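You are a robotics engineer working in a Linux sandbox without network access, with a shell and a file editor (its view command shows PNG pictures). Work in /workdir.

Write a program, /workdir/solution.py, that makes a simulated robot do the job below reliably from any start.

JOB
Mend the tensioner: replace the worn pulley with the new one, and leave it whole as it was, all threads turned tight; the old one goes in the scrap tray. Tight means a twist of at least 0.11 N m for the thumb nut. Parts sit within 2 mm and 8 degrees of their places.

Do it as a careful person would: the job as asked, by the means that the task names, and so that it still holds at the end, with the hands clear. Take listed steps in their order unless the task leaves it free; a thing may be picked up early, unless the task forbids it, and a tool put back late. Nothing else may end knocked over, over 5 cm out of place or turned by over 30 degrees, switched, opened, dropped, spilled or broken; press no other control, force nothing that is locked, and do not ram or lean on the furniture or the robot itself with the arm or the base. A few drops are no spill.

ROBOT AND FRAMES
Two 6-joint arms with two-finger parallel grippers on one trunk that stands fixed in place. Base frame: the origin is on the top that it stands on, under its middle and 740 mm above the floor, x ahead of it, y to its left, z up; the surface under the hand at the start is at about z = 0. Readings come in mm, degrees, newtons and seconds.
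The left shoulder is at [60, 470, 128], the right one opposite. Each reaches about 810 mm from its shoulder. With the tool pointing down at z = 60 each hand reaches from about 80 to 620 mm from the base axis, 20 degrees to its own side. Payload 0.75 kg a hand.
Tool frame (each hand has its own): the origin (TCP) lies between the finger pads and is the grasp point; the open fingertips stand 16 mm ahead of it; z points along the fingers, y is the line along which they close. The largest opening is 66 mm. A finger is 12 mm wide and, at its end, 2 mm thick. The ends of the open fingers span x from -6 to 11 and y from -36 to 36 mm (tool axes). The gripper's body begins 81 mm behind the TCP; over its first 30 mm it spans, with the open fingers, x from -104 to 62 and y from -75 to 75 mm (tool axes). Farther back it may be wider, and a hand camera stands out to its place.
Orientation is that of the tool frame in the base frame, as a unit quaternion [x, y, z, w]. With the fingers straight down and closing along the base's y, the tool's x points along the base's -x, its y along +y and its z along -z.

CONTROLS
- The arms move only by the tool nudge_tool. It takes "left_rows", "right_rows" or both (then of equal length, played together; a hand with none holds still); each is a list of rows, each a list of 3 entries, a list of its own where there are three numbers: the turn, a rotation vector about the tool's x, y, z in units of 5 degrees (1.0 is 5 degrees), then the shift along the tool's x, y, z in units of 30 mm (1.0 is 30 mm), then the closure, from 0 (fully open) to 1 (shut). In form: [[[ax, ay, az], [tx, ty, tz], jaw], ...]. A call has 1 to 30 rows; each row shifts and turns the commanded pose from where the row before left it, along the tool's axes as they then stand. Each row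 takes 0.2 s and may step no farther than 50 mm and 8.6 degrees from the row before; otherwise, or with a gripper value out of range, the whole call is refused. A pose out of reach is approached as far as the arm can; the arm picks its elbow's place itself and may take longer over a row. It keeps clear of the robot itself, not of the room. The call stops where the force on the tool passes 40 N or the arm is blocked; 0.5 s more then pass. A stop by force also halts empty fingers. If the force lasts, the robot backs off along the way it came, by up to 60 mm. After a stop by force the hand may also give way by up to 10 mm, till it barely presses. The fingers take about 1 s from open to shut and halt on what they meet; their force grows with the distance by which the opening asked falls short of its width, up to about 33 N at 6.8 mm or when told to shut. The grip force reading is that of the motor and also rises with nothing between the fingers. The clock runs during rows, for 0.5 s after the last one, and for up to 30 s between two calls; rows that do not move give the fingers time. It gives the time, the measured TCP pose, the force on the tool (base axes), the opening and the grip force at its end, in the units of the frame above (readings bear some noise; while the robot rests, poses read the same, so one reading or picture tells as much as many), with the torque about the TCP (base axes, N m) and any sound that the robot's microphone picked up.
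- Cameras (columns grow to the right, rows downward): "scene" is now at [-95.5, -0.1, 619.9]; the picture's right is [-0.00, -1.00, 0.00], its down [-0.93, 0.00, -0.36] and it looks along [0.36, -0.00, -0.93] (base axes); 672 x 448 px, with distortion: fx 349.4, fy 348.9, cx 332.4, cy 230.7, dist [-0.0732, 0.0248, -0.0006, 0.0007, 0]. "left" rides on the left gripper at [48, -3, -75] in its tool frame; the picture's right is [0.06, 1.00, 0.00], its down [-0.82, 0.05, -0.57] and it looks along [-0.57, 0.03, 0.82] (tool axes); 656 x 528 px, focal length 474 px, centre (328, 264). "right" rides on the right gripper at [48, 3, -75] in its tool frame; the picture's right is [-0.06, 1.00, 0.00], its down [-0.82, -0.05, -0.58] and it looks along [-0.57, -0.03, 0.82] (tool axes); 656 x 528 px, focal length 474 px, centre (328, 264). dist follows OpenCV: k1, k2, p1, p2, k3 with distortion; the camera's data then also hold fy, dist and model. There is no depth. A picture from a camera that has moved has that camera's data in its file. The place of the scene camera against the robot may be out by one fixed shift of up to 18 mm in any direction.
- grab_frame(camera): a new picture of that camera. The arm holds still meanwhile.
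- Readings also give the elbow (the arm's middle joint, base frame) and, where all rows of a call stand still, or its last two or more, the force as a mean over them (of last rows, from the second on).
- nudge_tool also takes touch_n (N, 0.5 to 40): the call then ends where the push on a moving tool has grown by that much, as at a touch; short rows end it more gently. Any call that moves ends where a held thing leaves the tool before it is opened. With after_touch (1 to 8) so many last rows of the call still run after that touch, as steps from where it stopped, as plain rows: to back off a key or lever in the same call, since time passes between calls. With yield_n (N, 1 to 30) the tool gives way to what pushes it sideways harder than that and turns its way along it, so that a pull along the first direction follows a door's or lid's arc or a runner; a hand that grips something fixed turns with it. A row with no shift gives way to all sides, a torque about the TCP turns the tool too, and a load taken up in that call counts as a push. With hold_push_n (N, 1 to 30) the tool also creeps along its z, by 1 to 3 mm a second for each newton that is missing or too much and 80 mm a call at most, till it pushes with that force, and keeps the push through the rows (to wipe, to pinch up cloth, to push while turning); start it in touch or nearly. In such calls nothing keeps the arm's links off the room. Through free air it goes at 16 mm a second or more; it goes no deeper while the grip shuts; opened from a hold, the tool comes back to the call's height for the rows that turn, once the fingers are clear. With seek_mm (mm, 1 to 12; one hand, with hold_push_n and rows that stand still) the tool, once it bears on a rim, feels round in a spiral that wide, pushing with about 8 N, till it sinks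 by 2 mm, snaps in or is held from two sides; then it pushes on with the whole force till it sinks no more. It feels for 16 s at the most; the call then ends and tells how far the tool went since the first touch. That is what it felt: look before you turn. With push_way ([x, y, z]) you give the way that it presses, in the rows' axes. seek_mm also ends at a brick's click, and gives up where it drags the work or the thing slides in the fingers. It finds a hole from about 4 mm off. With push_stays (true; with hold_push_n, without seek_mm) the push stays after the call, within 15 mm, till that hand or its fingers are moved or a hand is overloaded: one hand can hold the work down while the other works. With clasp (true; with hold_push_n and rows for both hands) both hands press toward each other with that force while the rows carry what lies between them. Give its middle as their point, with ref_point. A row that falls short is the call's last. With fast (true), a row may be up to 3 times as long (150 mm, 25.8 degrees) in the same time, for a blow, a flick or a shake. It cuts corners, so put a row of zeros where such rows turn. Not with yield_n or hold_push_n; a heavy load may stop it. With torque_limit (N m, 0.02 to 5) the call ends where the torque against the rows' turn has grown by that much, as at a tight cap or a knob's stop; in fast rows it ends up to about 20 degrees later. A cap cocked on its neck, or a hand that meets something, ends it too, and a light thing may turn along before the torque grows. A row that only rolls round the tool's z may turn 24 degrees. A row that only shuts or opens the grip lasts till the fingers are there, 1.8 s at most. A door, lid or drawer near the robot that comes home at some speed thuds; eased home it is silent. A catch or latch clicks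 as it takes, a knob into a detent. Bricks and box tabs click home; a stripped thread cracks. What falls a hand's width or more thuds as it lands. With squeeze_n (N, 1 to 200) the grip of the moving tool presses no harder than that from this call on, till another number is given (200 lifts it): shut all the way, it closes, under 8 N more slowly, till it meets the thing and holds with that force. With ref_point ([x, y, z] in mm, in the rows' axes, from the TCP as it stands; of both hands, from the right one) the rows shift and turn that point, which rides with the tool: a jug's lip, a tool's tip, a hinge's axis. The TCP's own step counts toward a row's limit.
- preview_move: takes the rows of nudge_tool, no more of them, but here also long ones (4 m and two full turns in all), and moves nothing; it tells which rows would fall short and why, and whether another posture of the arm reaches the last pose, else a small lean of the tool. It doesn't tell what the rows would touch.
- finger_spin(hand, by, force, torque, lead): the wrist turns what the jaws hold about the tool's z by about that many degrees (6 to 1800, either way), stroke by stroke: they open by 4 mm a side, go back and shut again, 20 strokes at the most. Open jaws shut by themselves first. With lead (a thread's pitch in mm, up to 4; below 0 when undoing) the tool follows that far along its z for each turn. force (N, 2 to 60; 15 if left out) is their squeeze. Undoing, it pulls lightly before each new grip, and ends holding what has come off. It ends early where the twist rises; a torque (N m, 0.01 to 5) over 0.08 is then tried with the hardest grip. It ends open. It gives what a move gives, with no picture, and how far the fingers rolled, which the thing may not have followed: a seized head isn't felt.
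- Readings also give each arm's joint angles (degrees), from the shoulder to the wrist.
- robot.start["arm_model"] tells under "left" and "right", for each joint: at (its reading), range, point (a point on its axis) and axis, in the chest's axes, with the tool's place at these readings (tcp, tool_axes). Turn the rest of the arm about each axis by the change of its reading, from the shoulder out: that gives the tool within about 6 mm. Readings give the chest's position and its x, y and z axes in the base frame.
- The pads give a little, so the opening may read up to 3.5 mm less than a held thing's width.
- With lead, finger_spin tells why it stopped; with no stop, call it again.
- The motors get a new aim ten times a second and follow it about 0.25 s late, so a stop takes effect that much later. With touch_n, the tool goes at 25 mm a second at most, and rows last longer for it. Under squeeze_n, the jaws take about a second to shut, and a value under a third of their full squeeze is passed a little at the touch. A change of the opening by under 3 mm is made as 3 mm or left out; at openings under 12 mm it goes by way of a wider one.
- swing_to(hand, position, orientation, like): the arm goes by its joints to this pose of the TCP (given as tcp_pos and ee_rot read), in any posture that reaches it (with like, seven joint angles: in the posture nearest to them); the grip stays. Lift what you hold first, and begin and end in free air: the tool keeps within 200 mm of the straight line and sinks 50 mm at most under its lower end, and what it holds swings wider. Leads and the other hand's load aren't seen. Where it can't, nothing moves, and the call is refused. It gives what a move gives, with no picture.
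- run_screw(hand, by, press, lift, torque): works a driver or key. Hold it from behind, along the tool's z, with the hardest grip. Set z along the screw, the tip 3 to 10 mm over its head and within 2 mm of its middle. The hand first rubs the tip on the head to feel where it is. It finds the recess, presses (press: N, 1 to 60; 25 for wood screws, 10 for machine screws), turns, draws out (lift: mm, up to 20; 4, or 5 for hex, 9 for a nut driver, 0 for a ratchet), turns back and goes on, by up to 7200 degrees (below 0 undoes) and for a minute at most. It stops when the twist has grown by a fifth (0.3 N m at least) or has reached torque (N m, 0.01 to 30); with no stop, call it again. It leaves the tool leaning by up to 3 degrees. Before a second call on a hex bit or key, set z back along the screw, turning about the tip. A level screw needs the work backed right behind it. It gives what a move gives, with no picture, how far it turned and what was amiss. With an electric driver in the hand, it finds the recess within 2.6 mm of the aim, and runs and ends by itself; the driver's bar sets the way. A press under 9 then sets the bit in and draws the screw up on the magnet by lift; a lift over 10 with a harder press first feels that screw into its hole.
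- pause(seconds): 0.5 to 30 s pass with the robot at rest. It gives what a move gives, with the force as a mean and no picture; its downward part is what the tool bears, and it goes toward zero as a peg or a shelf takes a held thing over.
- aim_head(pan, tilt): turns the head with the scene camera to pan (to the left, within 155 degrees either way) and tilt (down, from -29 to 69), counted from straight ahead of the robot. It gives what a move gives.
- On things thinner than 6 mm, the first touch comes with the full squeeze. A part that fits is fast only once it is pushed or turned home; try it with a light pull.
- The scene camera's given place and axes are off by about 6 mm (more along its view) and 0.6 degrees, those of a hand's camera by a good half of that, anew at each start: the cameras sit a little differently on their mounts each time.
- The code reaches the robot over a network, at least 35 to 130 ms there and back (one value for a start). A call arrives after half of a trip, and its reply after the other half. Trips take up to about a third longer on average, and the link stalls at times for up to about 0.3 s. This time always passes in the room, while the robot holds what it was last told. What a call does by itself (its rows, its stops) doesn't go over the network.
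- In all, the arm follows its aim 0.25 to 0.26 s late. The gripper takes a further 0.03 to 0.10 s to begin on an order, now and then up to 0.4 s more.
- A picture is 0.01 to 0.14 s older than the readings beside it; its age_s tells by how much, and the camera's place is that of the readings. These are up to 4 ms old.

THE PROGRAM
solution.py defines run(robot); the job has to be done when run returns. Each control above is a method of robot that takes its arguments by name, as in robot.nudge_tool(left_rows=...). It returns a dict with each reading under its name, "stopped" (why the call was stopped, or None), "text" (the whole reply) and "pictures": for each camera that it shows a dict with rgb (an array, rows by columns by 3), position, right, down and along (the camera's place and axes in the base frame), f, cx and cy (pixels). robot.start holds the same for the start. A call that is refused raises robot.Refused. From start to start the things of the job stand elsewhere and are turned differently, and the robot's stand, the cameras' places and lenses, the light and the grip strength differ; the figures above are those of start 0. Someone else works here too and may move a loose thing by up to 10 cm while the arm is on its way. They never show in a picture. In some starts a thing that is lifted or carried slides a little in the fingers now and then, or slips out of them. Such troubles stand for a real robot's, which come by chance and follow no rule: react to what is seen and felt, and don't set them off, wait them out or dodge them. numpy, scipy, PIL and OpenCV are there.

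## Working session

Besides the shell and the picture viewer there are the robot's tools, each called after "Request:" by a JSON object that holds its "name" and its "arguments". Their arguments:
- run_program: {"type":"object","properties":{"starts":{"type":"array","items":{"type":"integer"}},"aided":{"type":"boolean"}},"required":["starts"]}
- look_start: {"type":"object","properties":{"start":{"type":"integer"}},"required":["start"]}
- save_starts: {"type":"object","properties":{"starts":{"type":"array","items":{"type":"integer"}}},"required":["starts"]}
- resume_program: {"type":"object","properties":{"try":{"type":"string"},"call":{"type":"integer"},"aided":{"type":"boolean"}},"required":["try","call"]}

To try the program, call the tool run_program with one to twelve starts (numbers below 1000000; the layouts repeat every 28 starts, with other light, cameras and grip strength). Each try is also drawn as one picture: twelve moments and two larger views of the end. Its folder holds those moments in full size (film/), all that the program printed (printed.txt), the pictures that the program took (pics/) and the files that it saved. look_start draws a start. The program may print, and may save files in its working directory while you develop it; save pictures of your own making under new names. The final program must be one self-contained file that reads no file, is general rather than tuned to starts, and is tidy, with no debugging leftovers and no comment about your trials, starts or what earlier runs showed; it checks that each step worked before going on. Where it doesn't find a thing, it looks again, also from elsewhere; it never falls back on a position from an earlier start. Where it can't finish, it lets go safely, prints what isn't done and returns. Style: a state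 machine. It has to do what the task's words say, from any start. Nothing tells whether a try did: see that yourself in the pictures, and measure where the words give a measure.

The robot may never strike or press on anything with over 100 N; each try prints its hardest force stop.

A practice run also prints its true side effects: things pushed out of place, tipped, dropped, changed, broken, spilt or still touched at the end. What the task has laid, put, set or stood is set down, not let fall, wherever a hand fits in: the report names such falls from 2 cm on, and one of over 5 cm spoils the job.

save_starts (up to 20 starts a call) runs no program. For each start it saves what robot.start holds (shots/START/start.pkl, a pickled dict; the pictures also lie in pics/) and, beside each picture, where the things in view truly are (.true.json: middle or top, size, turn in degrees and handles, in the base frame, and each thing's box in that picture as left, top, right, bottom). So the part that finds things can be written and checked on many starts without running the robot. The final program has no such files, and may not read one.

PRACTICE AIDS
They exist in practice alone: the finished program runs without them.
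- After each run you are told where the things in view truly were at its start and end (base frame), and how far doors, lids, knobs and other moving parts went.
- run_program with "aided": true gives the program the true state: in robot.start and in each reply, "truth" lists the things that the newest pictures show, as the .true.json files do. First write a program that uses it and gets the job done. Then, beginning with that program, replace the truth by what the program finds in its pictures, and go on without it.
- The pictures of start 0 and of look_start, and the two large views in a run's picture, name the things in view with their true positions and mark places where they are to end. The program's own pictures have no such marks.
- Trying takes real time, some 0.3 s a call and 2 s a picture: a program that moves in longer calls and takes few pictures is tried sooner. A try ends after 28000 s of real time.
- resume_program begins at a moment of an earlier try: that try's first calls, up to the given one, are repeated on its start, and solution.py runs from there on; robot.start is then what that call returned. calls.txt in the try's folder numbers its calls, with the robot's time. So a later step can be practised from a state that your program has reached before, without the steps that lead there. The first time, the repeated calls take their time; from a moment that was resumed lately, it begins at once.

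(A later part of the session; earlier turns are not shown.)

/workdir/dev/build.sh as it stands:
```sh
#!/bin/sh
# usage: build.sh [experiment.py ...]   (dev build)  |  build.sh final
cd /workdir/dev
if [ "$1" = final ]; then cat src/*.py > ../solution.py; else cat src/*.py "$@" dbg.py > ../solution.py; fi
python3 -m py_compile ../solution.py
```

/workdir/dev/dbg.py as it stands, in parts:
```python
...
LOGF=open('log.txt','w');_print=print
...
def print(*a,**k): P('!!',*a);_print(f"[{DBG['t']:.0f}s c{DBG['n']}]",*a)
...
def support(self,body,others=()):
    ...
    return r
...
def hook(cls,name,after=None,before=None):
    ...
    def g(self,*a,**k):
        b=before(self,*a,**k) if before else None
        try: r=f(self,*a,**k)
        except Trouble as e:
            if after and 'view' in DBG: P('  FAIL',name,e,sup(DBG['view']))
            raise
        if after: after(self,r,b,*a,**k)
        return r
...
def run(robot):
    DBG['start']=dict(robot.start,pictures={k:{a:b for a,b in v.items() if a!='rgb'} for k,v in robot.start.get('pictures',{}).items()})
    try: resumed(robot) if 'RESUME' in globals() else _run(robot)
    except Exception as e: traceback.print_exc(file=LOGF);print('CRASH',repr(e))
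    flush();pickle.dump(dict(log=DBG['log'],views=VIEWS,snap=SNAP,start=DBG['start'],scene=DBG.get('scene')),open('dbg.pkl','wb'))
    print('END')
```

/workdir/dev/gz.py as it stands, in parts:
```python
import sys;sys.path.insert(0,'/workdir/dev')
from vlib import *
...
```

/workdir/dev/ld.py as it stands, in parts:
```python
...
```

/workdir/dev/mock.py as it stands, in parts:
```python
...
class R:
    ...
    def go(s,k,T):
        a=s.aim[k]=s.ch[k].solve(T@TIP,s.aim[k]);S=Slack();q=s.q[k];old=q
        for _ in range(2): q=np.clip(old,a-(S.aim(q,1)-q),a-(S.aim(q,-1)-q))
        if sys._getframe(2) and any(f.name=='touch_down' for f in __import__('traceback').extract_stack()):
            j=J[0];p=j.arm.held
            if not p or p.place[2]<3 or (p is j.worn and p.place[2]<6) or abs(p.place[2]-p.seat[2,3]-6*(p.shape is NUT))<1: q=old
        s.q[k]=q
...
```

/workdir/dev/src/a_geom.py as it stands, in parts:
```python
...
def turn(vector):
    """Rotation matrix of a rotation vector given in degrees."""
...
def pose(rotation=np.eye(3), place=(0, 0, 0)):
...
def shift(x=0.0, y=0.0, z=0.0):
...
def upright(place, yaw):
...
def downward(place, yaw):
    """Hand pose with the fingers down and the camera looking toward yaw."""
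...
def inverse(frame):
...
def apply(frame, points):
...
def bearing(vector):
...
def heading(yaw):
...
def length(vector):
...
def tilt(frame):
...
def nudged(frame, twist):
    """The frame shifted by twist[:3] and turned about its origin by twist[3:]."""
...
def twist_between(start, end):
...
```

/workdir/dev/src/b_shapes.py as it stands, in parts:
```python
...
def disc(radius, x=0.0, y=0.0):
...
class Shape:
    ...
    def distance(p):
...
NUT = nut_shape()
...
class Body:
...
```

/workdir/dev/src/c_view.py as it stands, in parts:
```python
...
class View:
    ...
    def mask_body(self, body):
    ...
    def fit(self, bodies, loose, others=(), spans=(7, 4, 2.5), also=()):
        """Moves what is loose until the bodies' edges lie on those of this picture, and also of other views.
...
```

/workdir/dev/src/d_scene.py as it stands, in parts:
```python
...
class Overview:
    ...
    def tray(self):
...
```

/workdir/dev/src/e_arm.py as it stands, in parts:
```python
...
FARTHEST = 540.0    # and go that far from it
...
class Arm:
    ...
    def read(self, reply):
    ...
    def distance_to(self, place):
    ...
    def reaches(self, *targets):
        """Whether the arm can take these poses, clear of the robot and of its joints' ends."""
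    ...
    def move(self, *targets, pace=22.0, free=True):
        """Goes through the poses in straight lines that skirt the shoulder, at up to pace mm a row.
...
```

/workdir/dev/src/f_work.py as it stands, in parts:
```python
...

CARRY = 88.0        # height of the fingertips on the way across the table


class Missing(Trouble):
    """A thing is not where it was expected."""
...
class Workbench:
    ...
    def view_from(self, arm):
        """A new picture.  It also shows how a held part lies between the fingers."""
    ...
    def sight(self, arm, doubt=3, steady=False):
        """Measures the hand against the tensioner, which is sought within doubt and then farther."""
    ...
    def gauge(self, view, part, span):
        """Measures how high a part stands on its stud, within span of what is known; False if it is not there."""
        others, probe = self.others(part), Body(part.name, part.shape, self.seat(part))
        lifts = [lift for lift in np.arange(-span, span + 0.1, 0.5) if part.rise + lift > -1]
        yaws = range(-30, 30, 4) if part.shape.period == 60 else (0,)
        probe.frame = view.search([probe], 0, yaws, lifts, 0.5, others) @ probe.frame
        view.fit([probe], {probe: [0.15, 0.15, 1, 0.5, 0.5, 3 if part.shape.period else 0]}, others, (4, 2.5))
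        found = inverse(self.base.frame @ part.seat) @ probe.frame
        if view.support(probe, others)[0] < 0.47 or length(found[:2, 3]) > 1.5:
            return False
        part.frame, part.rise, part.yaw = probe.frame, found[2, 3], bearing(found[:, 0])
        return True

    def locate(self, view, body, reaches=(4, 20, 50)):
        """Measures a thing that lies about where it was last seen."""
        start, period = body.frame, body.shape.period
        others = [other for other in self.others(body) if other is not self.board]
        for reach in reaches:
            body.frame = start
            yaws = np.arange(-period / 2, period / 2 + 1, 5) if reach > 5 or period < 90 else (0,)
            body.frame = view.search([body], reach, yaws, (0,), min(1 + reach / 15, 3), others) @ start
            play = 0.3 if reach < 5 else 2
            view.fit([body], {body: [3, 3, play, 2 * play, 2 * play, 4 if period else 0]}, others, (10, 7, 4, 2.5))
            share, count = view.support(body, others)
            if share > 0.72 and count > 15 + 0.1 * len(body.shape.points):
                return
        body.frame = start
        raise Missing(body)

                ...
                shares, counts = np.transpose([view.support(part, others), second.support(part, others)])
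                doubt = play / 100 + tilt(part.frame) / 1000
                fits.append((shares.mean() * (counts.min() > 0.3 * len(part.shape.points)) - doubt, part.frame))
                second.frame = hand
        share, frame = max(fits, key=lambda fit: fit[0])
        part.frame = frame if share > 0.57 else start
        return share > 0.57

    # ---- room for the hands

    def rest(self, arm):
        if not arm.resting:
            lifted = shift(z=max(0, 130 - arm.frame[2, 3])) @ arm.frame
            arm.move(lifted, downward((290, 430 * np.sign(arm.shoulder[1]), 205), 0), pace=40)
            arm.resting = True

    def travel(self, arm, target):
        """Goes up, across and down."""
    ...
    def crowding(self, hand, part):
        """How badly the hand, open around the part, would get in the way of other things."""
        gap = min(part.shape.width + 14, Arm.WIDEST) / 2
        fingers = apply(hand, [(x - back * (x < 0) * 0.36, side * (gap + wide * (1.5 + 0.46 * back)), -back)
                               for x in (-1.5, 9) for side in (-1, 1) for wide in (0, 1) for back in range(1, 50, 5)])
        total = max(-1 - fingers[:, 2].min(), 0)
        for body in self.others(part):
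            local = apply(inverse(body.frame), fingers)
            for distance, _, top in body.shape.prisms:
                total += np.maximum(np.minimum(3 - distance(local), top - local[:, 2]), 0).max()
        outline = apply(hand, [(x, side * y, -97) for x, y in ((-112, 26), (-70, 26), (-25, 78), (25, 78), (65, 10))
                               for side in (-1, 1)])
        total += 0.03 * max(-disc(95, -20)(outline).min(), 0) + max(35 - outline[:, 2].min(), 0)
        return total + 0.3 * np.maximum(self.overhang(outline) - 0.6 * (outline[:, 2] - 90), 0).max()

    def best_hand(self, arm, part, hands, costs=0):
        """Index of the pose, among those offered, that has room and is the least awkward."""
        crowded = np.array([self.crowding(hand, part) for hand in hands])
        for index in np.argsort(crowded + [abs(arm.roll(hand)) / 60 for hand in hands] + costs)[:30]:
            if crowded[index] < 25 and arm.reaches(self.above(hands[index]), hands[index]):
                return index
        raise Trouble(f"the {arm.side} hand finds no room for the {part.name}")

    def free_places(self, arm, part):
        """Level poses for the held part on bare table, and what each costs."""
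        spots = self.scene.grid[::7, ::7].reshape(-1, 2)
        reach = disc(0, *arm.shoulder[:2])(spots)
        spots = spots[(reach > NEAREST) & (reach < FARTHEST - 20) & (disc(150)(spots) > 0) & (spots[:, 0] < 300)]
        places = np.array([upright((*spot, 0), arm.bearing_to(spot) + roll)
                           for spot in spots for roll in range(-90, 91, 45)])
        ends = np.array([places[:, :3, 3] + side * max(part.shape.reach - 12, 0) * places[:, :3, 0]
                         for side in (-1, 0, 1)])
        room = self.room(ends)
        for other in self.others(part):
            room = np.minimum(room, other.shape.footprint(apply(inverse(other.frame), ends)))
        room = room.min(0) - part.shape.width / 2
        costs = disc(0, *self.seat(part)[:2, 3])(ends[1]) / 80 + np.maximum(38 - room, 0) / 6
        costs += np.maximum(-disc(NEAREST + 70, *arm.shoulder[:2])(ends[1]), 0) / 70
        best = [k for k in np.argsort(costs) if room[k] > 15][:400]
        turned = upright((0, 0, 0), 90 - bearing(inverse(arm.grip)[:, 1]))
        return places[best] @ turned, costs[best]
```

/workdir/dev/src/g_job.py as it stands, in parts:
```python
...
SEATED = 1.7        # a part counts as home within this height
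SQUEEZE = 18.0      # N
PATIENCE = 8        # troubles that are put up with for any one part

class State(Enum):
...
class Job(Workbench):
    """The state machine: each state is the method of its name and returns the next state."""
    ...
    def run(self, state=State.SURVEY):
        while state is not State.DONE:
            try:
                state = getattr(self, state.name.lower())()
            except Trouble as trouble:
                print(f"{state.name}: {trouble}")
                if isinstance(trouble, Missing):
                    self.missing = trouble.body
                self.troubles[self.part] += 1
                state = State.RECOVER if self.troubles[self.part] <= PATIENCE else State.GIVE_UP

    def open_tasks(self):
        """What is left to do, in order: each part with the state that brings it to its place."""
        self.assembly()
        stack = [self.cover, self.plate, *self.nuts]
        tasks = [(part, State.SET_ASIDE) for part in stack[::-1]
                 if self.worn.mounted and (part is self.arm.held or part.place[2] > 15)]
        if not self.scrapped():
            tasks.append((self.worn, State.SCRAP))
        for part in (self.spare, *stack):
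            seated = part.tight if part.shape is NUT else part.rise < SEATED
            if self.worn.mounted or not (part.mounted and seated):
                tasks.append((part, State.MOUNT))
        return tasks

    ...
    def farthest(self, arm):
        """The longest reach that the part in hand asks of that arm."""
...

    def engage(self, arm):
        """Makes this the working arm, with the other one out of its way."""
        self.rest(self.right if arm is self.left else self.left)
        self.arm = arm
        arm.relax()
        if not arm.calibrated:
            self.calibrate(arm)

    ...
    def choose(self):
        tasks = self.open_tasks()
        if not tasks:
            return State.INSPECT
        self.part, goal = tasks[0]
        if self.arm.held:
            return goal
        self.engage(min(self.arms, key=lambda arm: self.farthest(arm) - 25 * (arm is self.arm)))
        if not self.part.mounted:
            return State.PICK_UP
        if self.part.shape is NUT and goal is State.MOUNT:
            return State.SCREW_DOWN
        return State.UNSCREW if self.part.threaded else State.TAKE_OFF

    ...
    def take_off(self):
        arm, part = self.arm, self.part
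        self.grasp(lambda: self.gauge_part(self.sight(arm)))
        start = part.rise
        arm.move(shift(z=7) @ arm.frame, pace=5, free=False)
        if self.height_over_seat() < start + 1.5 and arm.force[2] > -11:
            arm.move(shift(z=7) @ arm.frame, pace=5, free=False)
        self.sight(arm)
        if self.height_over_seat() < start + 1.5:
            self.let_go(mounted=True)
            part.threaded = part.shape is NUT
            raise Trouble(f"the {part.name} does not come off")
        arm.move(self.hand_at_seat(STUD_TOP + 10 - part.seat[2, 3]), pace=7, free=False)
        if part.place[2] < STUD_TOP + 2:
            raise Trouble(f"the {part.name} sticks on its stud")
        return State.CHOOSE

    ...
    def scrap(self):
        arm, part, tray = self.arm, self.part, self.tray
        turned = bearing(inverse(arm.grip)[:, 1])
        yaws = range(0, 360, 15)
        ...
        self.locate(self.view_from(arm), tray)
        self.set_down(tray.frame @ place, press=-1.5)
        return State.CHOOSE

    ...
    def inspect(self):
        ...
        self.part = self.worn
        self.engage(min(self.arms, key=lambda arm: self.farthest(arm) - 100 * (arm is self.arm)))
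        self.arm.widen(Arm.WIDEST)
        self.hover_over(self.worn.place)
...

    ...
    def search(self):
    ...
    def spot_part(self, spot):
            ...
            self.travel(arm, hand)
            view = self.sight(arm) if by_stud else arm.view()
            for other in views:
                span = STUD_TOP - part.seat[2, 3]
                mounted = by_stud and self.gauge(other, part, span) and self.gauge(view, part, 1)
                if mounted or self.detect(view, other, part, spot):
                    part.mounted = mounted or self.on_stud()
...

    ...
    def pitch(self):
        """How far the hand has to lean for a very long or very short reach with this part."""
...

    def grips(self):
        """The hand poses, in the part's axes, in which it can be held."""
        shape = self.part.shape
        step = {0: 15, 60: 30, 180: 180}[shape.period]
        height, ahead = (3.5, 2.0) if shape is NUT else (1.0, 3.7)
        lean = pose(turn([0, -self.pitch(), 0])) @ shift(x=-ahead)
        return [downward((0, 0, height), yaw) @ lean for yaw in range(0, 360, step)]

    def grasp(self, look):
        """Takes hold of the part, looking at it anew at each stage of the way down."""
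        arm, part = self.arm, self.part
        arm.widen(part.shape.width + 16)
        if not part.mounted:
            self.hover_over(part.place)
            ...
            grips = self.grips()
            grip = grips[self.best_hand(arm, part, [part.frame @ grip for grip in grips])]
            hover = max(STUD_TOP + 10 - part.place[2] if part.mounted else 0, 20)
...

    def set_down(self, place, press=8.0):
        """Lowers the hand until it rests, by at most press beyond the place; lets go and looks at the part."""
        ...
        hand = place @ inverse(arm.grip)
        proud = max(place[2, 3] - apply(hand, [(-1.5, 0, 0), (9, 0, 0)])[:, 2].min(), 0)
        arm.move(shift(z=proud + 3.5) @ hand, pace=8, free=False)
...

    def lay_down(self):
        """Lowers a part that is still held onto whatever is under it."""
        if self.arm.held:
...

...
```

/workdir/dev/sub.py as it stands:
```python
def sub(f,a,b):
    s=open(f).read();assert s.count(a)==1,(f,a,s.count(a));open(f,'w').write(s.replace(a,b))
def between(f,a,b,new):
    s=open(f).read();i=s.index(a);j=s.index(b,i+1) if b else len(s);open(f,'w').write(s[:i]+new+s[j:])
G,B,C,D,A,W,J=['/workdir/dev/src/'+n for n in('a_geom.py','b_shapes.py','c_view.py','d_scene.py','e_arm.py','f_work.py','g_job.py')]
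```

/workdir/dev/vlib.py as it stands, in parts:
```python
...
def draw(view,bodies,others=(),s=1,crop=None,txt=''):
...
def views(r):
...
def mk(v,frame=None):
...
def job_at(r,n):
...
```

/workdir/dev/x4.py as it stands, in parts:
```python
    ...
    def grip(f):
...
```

```bash
cd /workdir/dev; cat > /tmp/p.py <<'EOF'
import sys;sys.path.insert(0,'/workdir/dev')
from sub import *
# gauge
sub(W,"if view.support(probe, others)[0] < 0.47 or length(found[:2, 3]) > 1.5:","if view.support(probe, others)[0] < 0.47 or length(found[:2, 3]) > 1.5 or found[2, 3] < -1.8:")
# locate / detect
between(W,"    def locate(","    # ---- room for the hands",'''    def mask_twins(self, view, part):
        """Blanks out what could be taken for the part."""
        for other in (Body("post", NUT, self.base.frame @ shift(70, 16, 37)), *self.others(part)):
            if other.shape.width == part.shape.width:
                view.mask_body(other)

    def locate(self, view, body, reaches=(4, 20, 50)):
        """Measures a thing that lies about where it was last seen."""
        start, period, leaning = body.frame, body.shape.period, tilt(body.frame) > 8
        others = [other for other in self.others(body) if other is not self.board]
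        self.mask_twins(view, body)
        for reach in reaches[:1] if leaning else reaches:
            body.frame = start
            yaws = np.arange(-period / 2, period / 2 + 1, 5) if (reach > 5 or period < 90) and not leaning else (0,)
            body.frame = view.search([body], reach, yaws, (0,), min(1 + reach / 15, 3), others) @ start
            play = 2 if reach > 5 or leaning else 0.3
            view.fit([body], {body: [3, 3, play, 2 * play, 2 * play, 4 if period else 0]}, others, (10, 7, 4, 2.5))
            share, count = view.support(body, others)
            if share > (0.55 if leaning else 0.72) and count > 15 + 0.1 * len(body.shape.points):
                return
        body.frame = start
        raise Missing(body)

    def detect(self, view, second, part, spot):
        """Seeks a part around the spot in two views at once, whatever it lies on and however it leans."""
        period, start, hand, fits = part.shape.period, part.frame, second.frame, []
        yaws = range(0, 30 if period == 60 else period or 1, 6)
        leans = [(0.3, 0, 0), (8, 0, 0), *((8, 25, way) for way in range(0, 360, 45))]
        self.mask_twins(view, part)
        self.mask_twins(second, part)
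        for level in (5, 20, 35, 50, 65):
            part.frame = shift(*spot[:2], level)
            flat = view.search([part], 75, yaws, (-5, 0, 5), 3, also=[second]) @ part.frame
            for (play, lean, way), yaw in product(leans, range(0, 60, 10) if period == 60 else [0]):
                part.frame = nudged(flat @ upright((0, 0, 0), yaw), np.r_[0, 0, 0, lean * heading(way)])
                loose = {part: [4, 4, 5, play, play, 4 if period else 0], second: [0.7, 0.7, 0.3, 0, 0, 0.2]}
                view.fit([part], loose, (), (12, 8, 5, 4, 2.5), [second])
                shares, counts = np.transpose([view.support(part), second.support(part)])
                doubt = play / 100 + tilt(part.frame) / 1000
                fits.append((shares.mean() * (counts.min() > 0.3 * len(part.shape.points)) - doubt, part.frame))
                second.frame = hand
        share, frame = max(fits, key=lambda fit: fit[0])
        part.frame = frame if share > 0.57 else start
        return share > 0.57

''')
sub(W,'''                total += np.maximum(np.minimum(3 - distance(local), top - local[:, 2]), 0).max()
''','''                depth = np.maximum(np.minimum(3 - distance(local), top - local[:, 2]), 0).max()
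                total += depth + 8 * max(depth - 3, 0)
''')
sub(W,'''        best = [k for k in np.argsort(costs) if room[k] > 15][:400]
''','''        if part.shape is NUT:
            other, = (nut for nut in self.nuts if nut is not part)
            costs += np.minimum(abs(disc(BRIDGE, *other.place[:2])(ends[1])) / 4, 3)
        best = [k for k in np.argsort(costs) if room[k] > 15][:400]
''')
sub(W,'''CARRY = 88.0        # height of the fingertips on the way across the table
''','''CARRY = 88.0        # height of the fingertips on the way across the table
BRIDGE = 64.0       # the nuts are stood that far apart, so that the side plate can lie across them
''')
open(W,'a').write('''
    def bridges(self):
        """The poses of the side plate across the two nuts, if these stand on the table side by side."""
        first, second = (nut.place for nut in self.nuts)
        if abs(length(second - first) - BRIDGE) > 11 or max(first[2], second[2]) > 4:
            return []
        return [upright((*(first + second)[:2] / 2, NUT.height), bearing(second - first) + yaw) for yaw in (0, 180)]


''')
sub(J,'''        arm, part = self.arm, self.part
        places, costs = self.free_places(arm, part)
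''','''        arm, part = self.arm, self.part
        if part is self.plate and self.troubles[part] < 2 and self.lay_across():
            return State.CHOOSE
        places, costs = self.free_places(arm, part)
''')
sub(J,'''    def lay_down(self):
''','''    def lay_across(self):
        """Lays the side plate on the two nuts, where it can be gripped deeply again; False if they do not suit."""
        arm, places = self.arm, self.bridges()
        try:
            index = self.best_hand(arm, self.plate, [place @ inverse(arm.grip) for place in places], limit=4)
        except Trouble:
            return False
        self.travel(arm, places[index] @ shift(0, 24, 24) @ inverse(arm.grip))
        view = self.view_from(arm)
        try:
            for nut in self.nuts:
                self.locate(view, nut, (4,))
        except Missing:
            return False
        place = (self.bridges() or places)[index]
        arm.move(shift(z=16) @ place @ inverse(arm.grip), pace=10)
        self.set_down(place)
        return True

    def lay_down(self):
''')
sub(W,"def best_hand(self, arm, part, hands, costs=0):","def best_hand(self, arm, part, hands, costs=0, limit=25):")
sub(W,"if crowded[index] < 25 and","if crowded[index] < limit and")
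sub(J,"(part is self.arm.held or part.place[2] > 15)]","(part is self.arm.held or part.place[2] > 18)]")
sub(J,'''        if self.arm.held:
            return goal
''','''        if self.arm.held:
            return State.SET_ASIDE if abs(self.arm.grip[0, 3] - PAD) > 12 else goal
''')
sub(J,'''SQUEEZE = 18.0      # N
''','''PAD = 3.7           # the middle of a fingertip lies that far beside the wrist's axis
SQUEEZE = 18.0      # N
''')
between(J,"    def grips(self):","    def grasp(",'''    def grips(self):
        """The hand poses, in the part's axes, in which it can be held."""
        part = self.part
        step = {0: 15, 60: 30, 180: 180}[part.shape.period]
        height, ahead, alongs = (3.5, 2.0, [0]) if part.shape is NUT else (1.0, PAD, [0])
        if part is self.plate and part.dropped:
            alongs = [0, -18, 18, -32, 32]
        elif part is self.plate and part.place[2] > 9:
            height = -2.0
        lean = pose(turn([0, -self.pitch(), 0])) @ shift(x=-ahead)
        return [downward((along, 0, height), yaw) @ lean for along in alongs for yaw in range(0, 360, step)]

''')
sub(J,"grip = grips[self.best_hand(arm, part, [part.frame @ grip for grip in grips])]",
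'''grip = grips[self.best_hand(arm, part, [part.frame @ grip for grip in grips],
                                        [length(grip[:2, 3]) / 6 for grip in grips])]''')
sub(J,'''            view = self.sight(arm) if by_stud else arm.view()
''','''            try:
                view = self.sight(arm) if by_stud else arm.view()
            except Missing:
                view, by_stud = arm.view(), False
''')
sub(J,'''            except Trouble as trouble:
                print(f"{state.name}: {trouble}")
''','''            except Exception as trouble:    # a fit that breaks down is met like any other trouble
                print(f"{state.name}: {trouble}")
''')
sub(J,'''            except Trouble as trouble:
                print(f"GIVE_UP: {trouble}")
''','''            except Exception as trouble:
                print(f"GIVE_UP: {trouble}")
''')
EOF
tail -c 200 src/f_work.py | cat -A | tail -4; head -c 100 src/g_job.py | cat -A | head -3; python3 /tmp/p.py; tail -14 src/f_work.py; python3 gz.py '02[4-6]*' | head -9
```

```text
        best = [k for k in np.argsort(costs) if room[k] > 15][:400]$
        turned = upright((0, 0, 0), 90 - bearing(inverse(arm.grip)[:, 1]))$
        return places[best] @ turned, costs[best]$
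$
# ---------------------------------------------------------------- the job$
$
THREAD = 6.0        # a             costs += np.minimum(abs(disc(BRIDGE, *other.place[:2])(ends[1])) / 4, 3)
        best = [k for k in np.argsort(costs) if room[k] > 15][:400]
        turned = upright((0, 0, 0), 90 - bearing(inverse(arm.grip)[:, 1]))
        return places[best] @ turned, costs[best]


    def bridges(self):
        """The poses of the side plate across the two nuts, if these stand on the table side by side."""
        first, second = (nut.place for nut in self.nuts)
        if abs(length(second - first) - BRIDGE) > 11 or max(first[2], second[2]) > 4:
            return []
        return [upright((*(first + second)[:2] / 2, NUT.height), bearing(second - first) + yaw) for yaw in (0, 180)]


('take_off', 'b nut') 72 [1.8 2.6 3.8 4.8 5.7]
('take_off', 'plate') 36 [-4.4 -3.4 -2.  -1.1 -0.8]
('take_off', 'cover') 32 [0.7 1.1 1.4 2.2 2.6]
('take_off', 'ulley') 32 [-7.3 -5.6 -2.2 -1.3 -0.7]
('pick_up', 'ulley') 31 [-2.3 -2.  -1.3 -1.1  0.8]
('pick_up', 'cover') 30 [0.3 0.6 1.2 1.9 2.4]
('pick_up', 'plate') 26 [0.3 0.4 0.5 0.6 0.9]
('pick_up', 'b nut') 49 [2.5 2.8 3.6 4.6 6. ]
024_start10 scrap ulley 248 [-1.1, -0.1, 1.7]
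```

```bash
cd /workdir/dev; cat > /tmp/p.py <<'EOF'
import sys;sys.path.insert(0,'/workdir/dev')
from sub import *
sub(W,"costs[best]\n\n\n    def bridges","costs[best]\n\n    def bridges")
s=open(W).read().rstrip('\n')+'\n\n';open(W,'w').write(s)
sub(W,'''        if part.shape is NUT:
            other, = (nut for nut in self.nuts if nut is not part)
            costs += np.minimum(abs(disc(BRIDGE, *other.place[:2])(ends[1])) / 4, 3)
''','''        for nut in self.nuts:
            if part.shape is NUT and nut is not part and not nut.mounted:
                costs += np.minimum(abs(disc(BRIDGE, *nut.place[:2])(ends[1])) / 3, 4)
''')
sub(J,"def set_down(self, place, press=8.0):","def set_down(self, place, floor=0.0, press=8.0):")
sub(J,"proud = max(place[2, 3] - apply(","proud = max(floor - apply(")
sub(J,"self.set_down(tray.frame @ place, press=-1.5)","self.set_down(tray.frame @ place, (tray.frame @ place)[2, 3], -1.5)")
sub(J,"        self.engage(min(self.arms, key=lambda arm: self.farthest(arm) - 25 * (arm is self.arm)))\n","        self.engage(self.handiest())\n")
sub(J,"        self.engage(min(self.arms, key=lambda arm: self.farthest(arm) - 100 * (arm is self.arm)))\n","        self.engage(self.handiest())\n")
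sub(J,'''    def engage(self, arm):
''','''    def handiest(self):
        """The arm for the part in hand.  The working arm carries on while that is no great stretch."""
        favour = 100 if self.farthest(self.arm) < FARTHEST - 10 else 25
        return min(self.arms, key=lambda arm: self.farthest(arm) - favour * (arm is self.arm))

    def engage(self, arm):
''')
sub('/workdir/dev/dbg.py','''            raise
        if after''','''            raise
        except Exception as e:
            if cls is Job: traceback.print_exc(file=LOGF);print('CRASH',repr(e))
            raise
        if after''')
EOF
python3 /tmp/p.py; cat > stop1.py <<'EOF'

_to=Job.take_off
def take_off(self):
    if self.part is self.cover:
        print('BRIDGE',self.plate.place.round(),[n.place.round()[:2] for n in self.nuts],round(length(self.nuts[0].place-self.nuts[1].place)),self.arm.side,round(self.arm.distance_to(self.plate.place)));return State.DONE
    return _to(self)
Job.take_off=take_off
def unscrew(self):
    self.part.threaded=self.part.tight=False;self.part.rise=6;return State.TAKE_OFF
Job.unscrew=unscrew
EOF
./build.sh stop1.py; ls ../shots | wc -l; time (seq 0 27 | xargs -P2 -I{} sh -c 'echo {} $(timeout 100 python3 mock.py {} 2>&1 | grep -v -E "END|calls")')
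```

```text
40
0 [93s c93] SET_ASIDE: the side plate does not come to rest [110s c110] SET_ASIDE: the side plate does not come to rest [125s c125] BRIDGE [297. 402. 0.] [array([ 18., 207.]), array([ 74., 179.])] 63 left 246
1 [89s c89] SET_ASIDE: the side plate does not come to rest [102s c102] SET_ASIDE: the side plate does not come to rest [117s c117] BRIDGE [ 18. 207. 0.] [array([228., 67.]), array([214., -3.])] 71 left 266
2 [91s c91] SET_ASIDE: the side plate does not come to rest [106s c106] SET_ASIDE: the side plate does not come to rest [121s c121] BRIDGE [213. 249. 0.] [array([172., 165.]), array([200., 109.])] 63 left 269
3 [93s c93] SET_ASIDE: the side plate does not come to rest [110s c110] SET_ASIDE: the side plate does not come to rest [125s c125] BRIDGE [241. 319. 0.] [array([172., 249.]), array([172., 179.])] 70 left 236
5 [91s c91] SET_ASIDE: the side plate does not come to rest [106s c106] SET_ASIDE: the side plate does not come to rest [121s c121] BRIDGE [ 88. 151. 0.] [array([214., 151.]), array([158., 123.])] 62 left 321
4 [94s c94] SET_ASIDE: the side plate does not come to rest [112s c112] SET_ASIDE: the side plate does not come to rest [127s c127] BRIDGE [297. 332. 0.] [array([-10., 235.]), array([ 18., 179.])] 63 left 274
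6 [93s c93] SET_ASIDE: the side plate does not come to rest [110s c110] SET_ASIDE: the side plate does not come to rest [125s c125] BRIDGE [213. 263. 0.] [array([130., 207.]), array([ 74., 179.])] 62 left 258
7 [89s c89] SET_ASIDE: the side plate does not come to rest [102s c102] SET_ASIDE: the side plate does not come to rest [117s c117] BRIDGE [-10. 207. 0.] [array([186., 53.]), array([200., -3.])] 58 left 272
8 [92s c92] SET_ASIDE: the side plate does not come to rest [108s c108] SET_ASIDE: the side plate does not come to rest [123s c123] BRIDGE [227. 235. 0.] [array([ 60., 151.]), array([116., 123.])] 63 left 289
9 [91s c91] SET_ASIDE: the side plate does not come to rest [106s c106] SET_ASIDE: the side plate does not come to rest [121s c121] BRIDGE [-10. 221. 0.] [array([214., 165.]), array([214., 95.])] 70 left 259
10 [91s c91] SET_ASIDE: the side plate does not come to rest [106s c106] SET_ASIDE: the side plate does not come to rest [121s c121] BRIDGE [ 4. -201. 0.] [array([ 242., -131.]), array([ 213., -187.])] 63 right 275
11 [92s c92] SET_ASIDE: the side plate does not come to rest [108s c108] SET_ASIDE: the side plate does not come to rest [123s c123] BRIDGE [297. 332. 0.] [array([-38., 151.]), array([-10., 207.])] 63 left 275
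12 [94s c94] SET_ASIDE: the side plate does not come to rest [112s c112] SET_ASIDE: the side plate does not come to rest [127s c127] BRIDGE [283. 388. 0.] [array([-24., 235.]), array([ 32., 207.])] 62 left 238
13 [92s c92] SET_ASIDE: the side plate does not come to rest [108s c108] SET_ASIDE: the side plate does not come to rest [123s c123] BRIDGE [297. 346. 0.] [array([172., 193.]), array([144., 137.])] 63 left 268
14 [91s c91] SET_ASIDE: the side plate does not come to rest [106s c106] SET_ASIDE: the side plate does not come to rest [121s c121] BRIDGE [ 32. 165. 0.] [array([172., 137.]), array([116., 109.])] 63 left 306
15 [91s c91] SET_ASIDE: the side plate does not come to rest [106s c106] SET_ASIDE: the side plate does not come to rest [121s c121] BRIDGE [ 18. 165. 0.] [array([186., 123.]), array([130., 95.])] 63 left 308
16 [93s c93] SET_ASIDE: the side plate does not come to rest [110s c110] SET_ASIDE: the side plate does not come to rest [125s c125] BRIDGE [-10. 235. 0.] [array([ 46., 179.]), array([116., 165.])] 71 left 245
17 [92s c92] SET_ASIDE: the side plate does not come to rest [108s c108] SET_ASIDE: the side plate does not come to rest [123s c123] BRIDGE [213. 249. 0.] [array([ 32., 151.]), array([ 88., 123.])] 62 left 269
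18 [92s c92] SET_ASIDE: the side plate does not come to rest [108s c108] SET_ASIDE: the side plate does not come to rest [123s c123] BRIDGE [297. 332. 0.] [array([ 32., 165.]), array([ 88., 137.])] 62 left 274
19 [92s c92] SET_ASIDE: the side plate does not come to rest [108s c108] SET_ASIDE: the side plate does not come to rest [123s c123] BRIDGE [ 18. 249. 0.] [array([ 32., 151.]), array([ 88., 123.])] 63 left 225
20 [91s c91] SET_ASIDE: the side plate does not come to rest [106s c106] SET_ASIDE: the side plate does not come to rest [121s c121] BRIDGE [241. 249. 0.] [array([200., 193.]), array([228., 137.])] 63 left 286
21 [93s c93] SET_ASIDE: the side plate does not come to rest [110s c110] SET_ASIDE: the side plate does not come to rest [125s c125] BRIDGE [ 227. -313. 0.] [array([ -10., -229.]), array([ 18., -173.])] 63 right 230
22 [92s c92] SET_ASIDE: the side plate does not come to rest [108s c108] SET_ASIDE: the side plate does not come to rest [123s c123] BRIDGE [ 18. 193. 0.] [array([116., 179.]), array([116., 109.])] 70 left 280
24 [93s c93] SET_ASIDE: the side plate does not come to rest [110s c110] SET_ASIDE: the side plate does not come to rest [125s c125] BRIDGE [297. 360. 0.] [array([227., 249.]), array([200., 193.])] 62 left 261
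23 [90s c90] SET_ASIDE: the side plate does not come to rest [104s c104] SET_ASIDE: the side plate does not come to rest [119s c119] BRIDGE [ 32. 165. 0.] [array([242., 95.]), array([242., 25.])] 70 left 306
25 [93s c93] SET_ASIDE: the side plate does not come to rest [110s c110] SET_ASIDE: the side plate does not come to rest [125s c125] BRIDGE [214. 23. 0.] [array([ 60., -201.]), array([ 116., -173.])] 62 right 517
26 [92s c92] SET_ASIDE: the side plate does not come to rest [108s c108] SET_ASIDE: the side plate does not come to rest [123s c123] BRIDGE [241. 305. 0.] [array([228., 151.]), array([200., 207.])] 63 left 245
27 [91s c91] SET_ASIDE: the side plate does not come to rest [106s c106] SET_ASIDE: the side plate does not come to rest [121s c121] BRIDGE [ 18. 165. 0.] [array([214., 109.]), array([186., 165.])] 63 left 308
real	0m59.620s
user	1m51.884s
sys	0m3.939s
```

```bash
cd /workdir/dev; sed -i 's/or (p is j.worn and p.place\[2\]<6)/or (p is j.worn and p.place[2]<6) or (p is j.plate and p.place[2]<15 and min(length(p.place[:2]-n.place[:2]) for n in j.nuts)<40)/' mock.py; ./build.sh; python3 mock.py 3 | cut -c1-150 | uniq | head -5; for r in 026_start35 026_start38; do grep -n -E "detect|FAIL locate|STATE pick" ../runs/$r/log.txt | head -8 | cut -c1-200; done
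```

```text
[694s c694] TIGHTEN: the first thumb nut does not get tight
[982s c982] TIGHTEN: the first thumb nut does not get tight
[1270s c1270] TIGHTEN: the first thumb nut does not get tight
[1558s c1558] TIGHTEN: the first thumb nut does not get tight
[1846s c1846] TIGHTEN: the first thumb nut does not get tight
167:[390s c257 p51]   detect worn pulley [111.29  66.96  88.19] True [100.85 118.61  53.62] 20 [  0.84 219.  ]
168:[403s c258 p51] STATE pick_up worn pulley left
169:[407s c261 p52]   FAIL locate the worn pulley is not in sight worn p:0.42/260
176:[418s c270 p54]   detect worn pulley [100.85 118.61  53.62] True [100.54 118.89  54.08] 22 [  0.78 239.  ]
177:[435s c271 p54] STATE pick_up worn pulley left
178:[440s c274 p55]   FAIL locate the worn pulley is not in sight worn p:0.27/260
185:[450s c283 p57]   detect worn pulley [100.54 118.89  54.08] True [ 99.98 119.08  54.8 ] 21 [  0.85 240.  ]
186:[465s c284 p57] STATE pick_up worn pulley left
170:[408s c259 p51]   detect worn pulley [ 117.85 -161.13   89.57] False [ 117.85 -161.13   89.57] 0 [  0.01 283.  ]
171:[429s c263 p52]   detect worn pulley [ 117.85 -161.13   89.57] True [141.29 -90.54  42.95] 53 [  0.83 114.  ]
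172:[444s c264 p52] STATE pick_up worn pulley right
173:[448s c267 p53]   FAIL locate the worn pulley is not in sight worn p:0.26/125
177:[459s c276 p55]   detect worn pulley [141.29 -90.54  42.95] False [141.29 -90.54  42.95] 53 [  0.37 204.  ]
178:[479s c280 p56]   detect worn pulley [141.29 -90.54  42.95] True [141.16 -90.75  43.48] 55 [  0.79 210.  ]
179:[493s c281 p56] STATE pick_up worn pulley right
180:[497s c284 p57]   FAIL locate the worn pulley is not in sight worn p:0.27/121
```

```bash
cd /workdir/dev; cat > /tmp/t.py <<'EOF'
import sys;sys.path.insert(0,'/workdir/dev')
from vlib import *
np.set_printoptions(precision=1,suppress=True)
ims=[]
for r,ps in (('026_start35',(52,55,58)),('026_start38',(53,57,60))):
    V=views(r)
    for i in ps:
        if i not in V: continue
        j=job_at(r,V[i]['n']);v=mk(V[i]);f=j.worn.frame
        try: j.locate(v,j.worn);ok=True
        except Missing: ok=False
        print(r,i,ok,twist_between(f,j.worn.frame),v.support(j.worn,j.others(j.worn)))
        ims.append(draw(v,[j.worn],j.others(j.worn),txt=f'{r} {i} {ok}'))
cv2.imwrite('/tmp/a.png',cv2.resize(np.vstack([np.hstack(ims[:3]),np.hstack((ims[3:]+ims)[:3])]),None,fx=.7,fy=.7)[:,:,::-1])
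EOF
python3 /tmp/t.py
```

```text
026_start35 52 True [-0.   1.1  1.2 -1.8 -0.3 -0.2] (0.6039603960396039, 202)
026_start35 55 True [ 0.3  1.2  1.2 -3.2 -0.2  0.1] (0.6009852216748769, 203)
026_start35 58 True [ 0.7  1.   0.5 -2.6  0.1  0.6] (0.5833333333333334, 204)
026_start38 53 True [-0.7 -0.8  0.5  2.  -2.4  0.2] (0.8405797101449275, 207)
026_start38 57 True [-0.7 -0.5  0.3  0.5 -0.9  0. ] (0.7922705314009661, 207)
026_start38 60 True [-0.5  0.1  1.2  1.2 -1.1 -0.6] (0.8199052132701422, 211)
```

View /tmp/a.png

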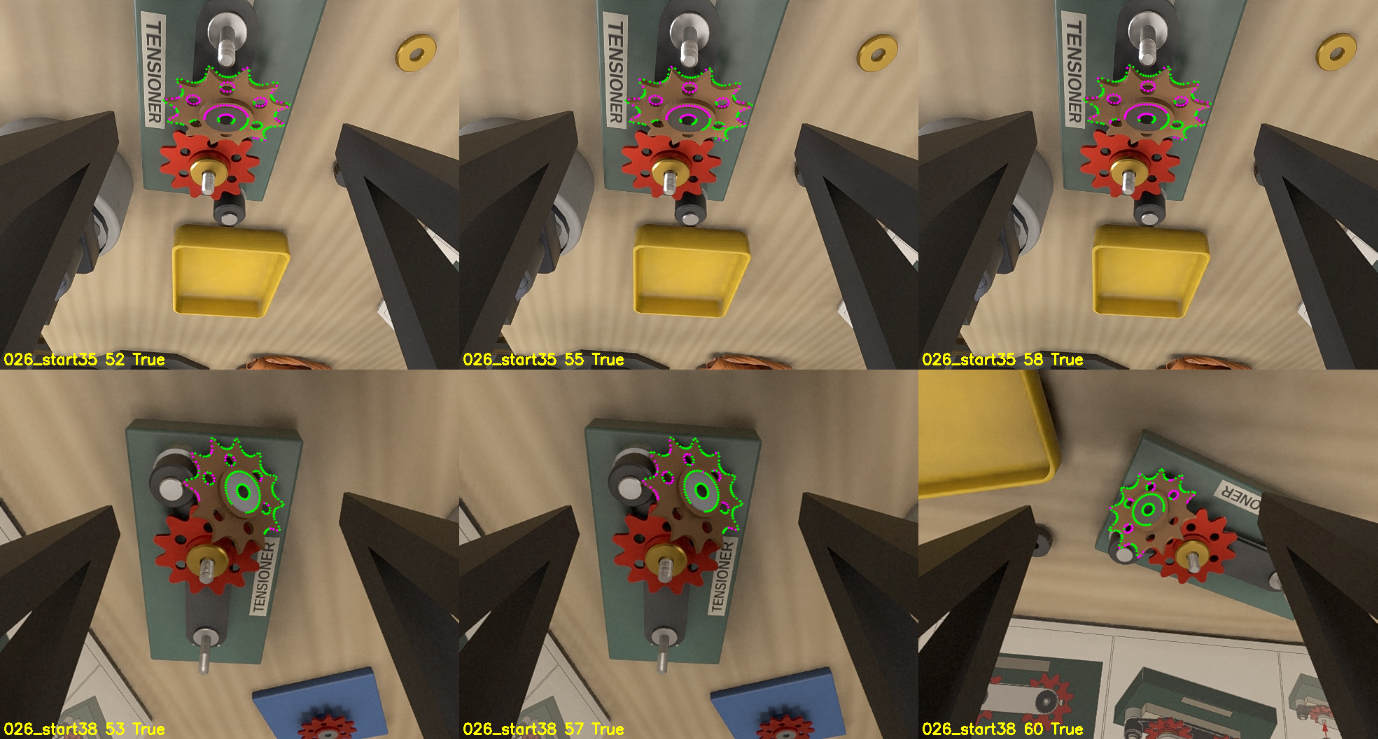

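```bash
cd /workdir/dev; cat > /tmp/p.py <<'EOF'
import sys;sys.path.insert(0,'/workdir/dev')
from sub import *
sub(W,'''        self.mask_twins(view, body)
        for reach in reaches[:1] if leaning else reaches:
            body.frame = start
''','''        for reach in reaches[:1] if leaning else reaches:
            body.frame, play = start, 0.3
            if reach > 5 or leaning:
                self.mask_twins(view, body)
                play = 2
''')
sub(W,"            play = 2 if reach > 5 or leaning else 0.3\n","")
EOF
python3 /tmp/p.py; ./build.sh; python3 mock.py 5 | cut -c1-150 | head -2; grep -c . /tmp/mock/log.txt; grep -E "locate side" /tmp/mock/log.txt | head -2; python3 mock.py 7 0.03 | cut -c1-120 | grep -i -E "crash|not done"
```

```text
[693s c693] TIGHTEN: the first thumb nut does not get tight
[981s c981] TIGHTEN: the first thumb nut does not get tight
2861
[191s c191 p41]   locate side plate [185.41 137.57  13.  ] [0. 0. 0. 0. 0. 0.] side p:1.00/400
[317s c317 p76]   locate side plate [185.41 137.57  13.  ] [0. 0. 0. 0. 0. 0.] side p:1.00/400
[1652s c1652] Not done: mount the first thumb nut, mount the second thumb nut
```

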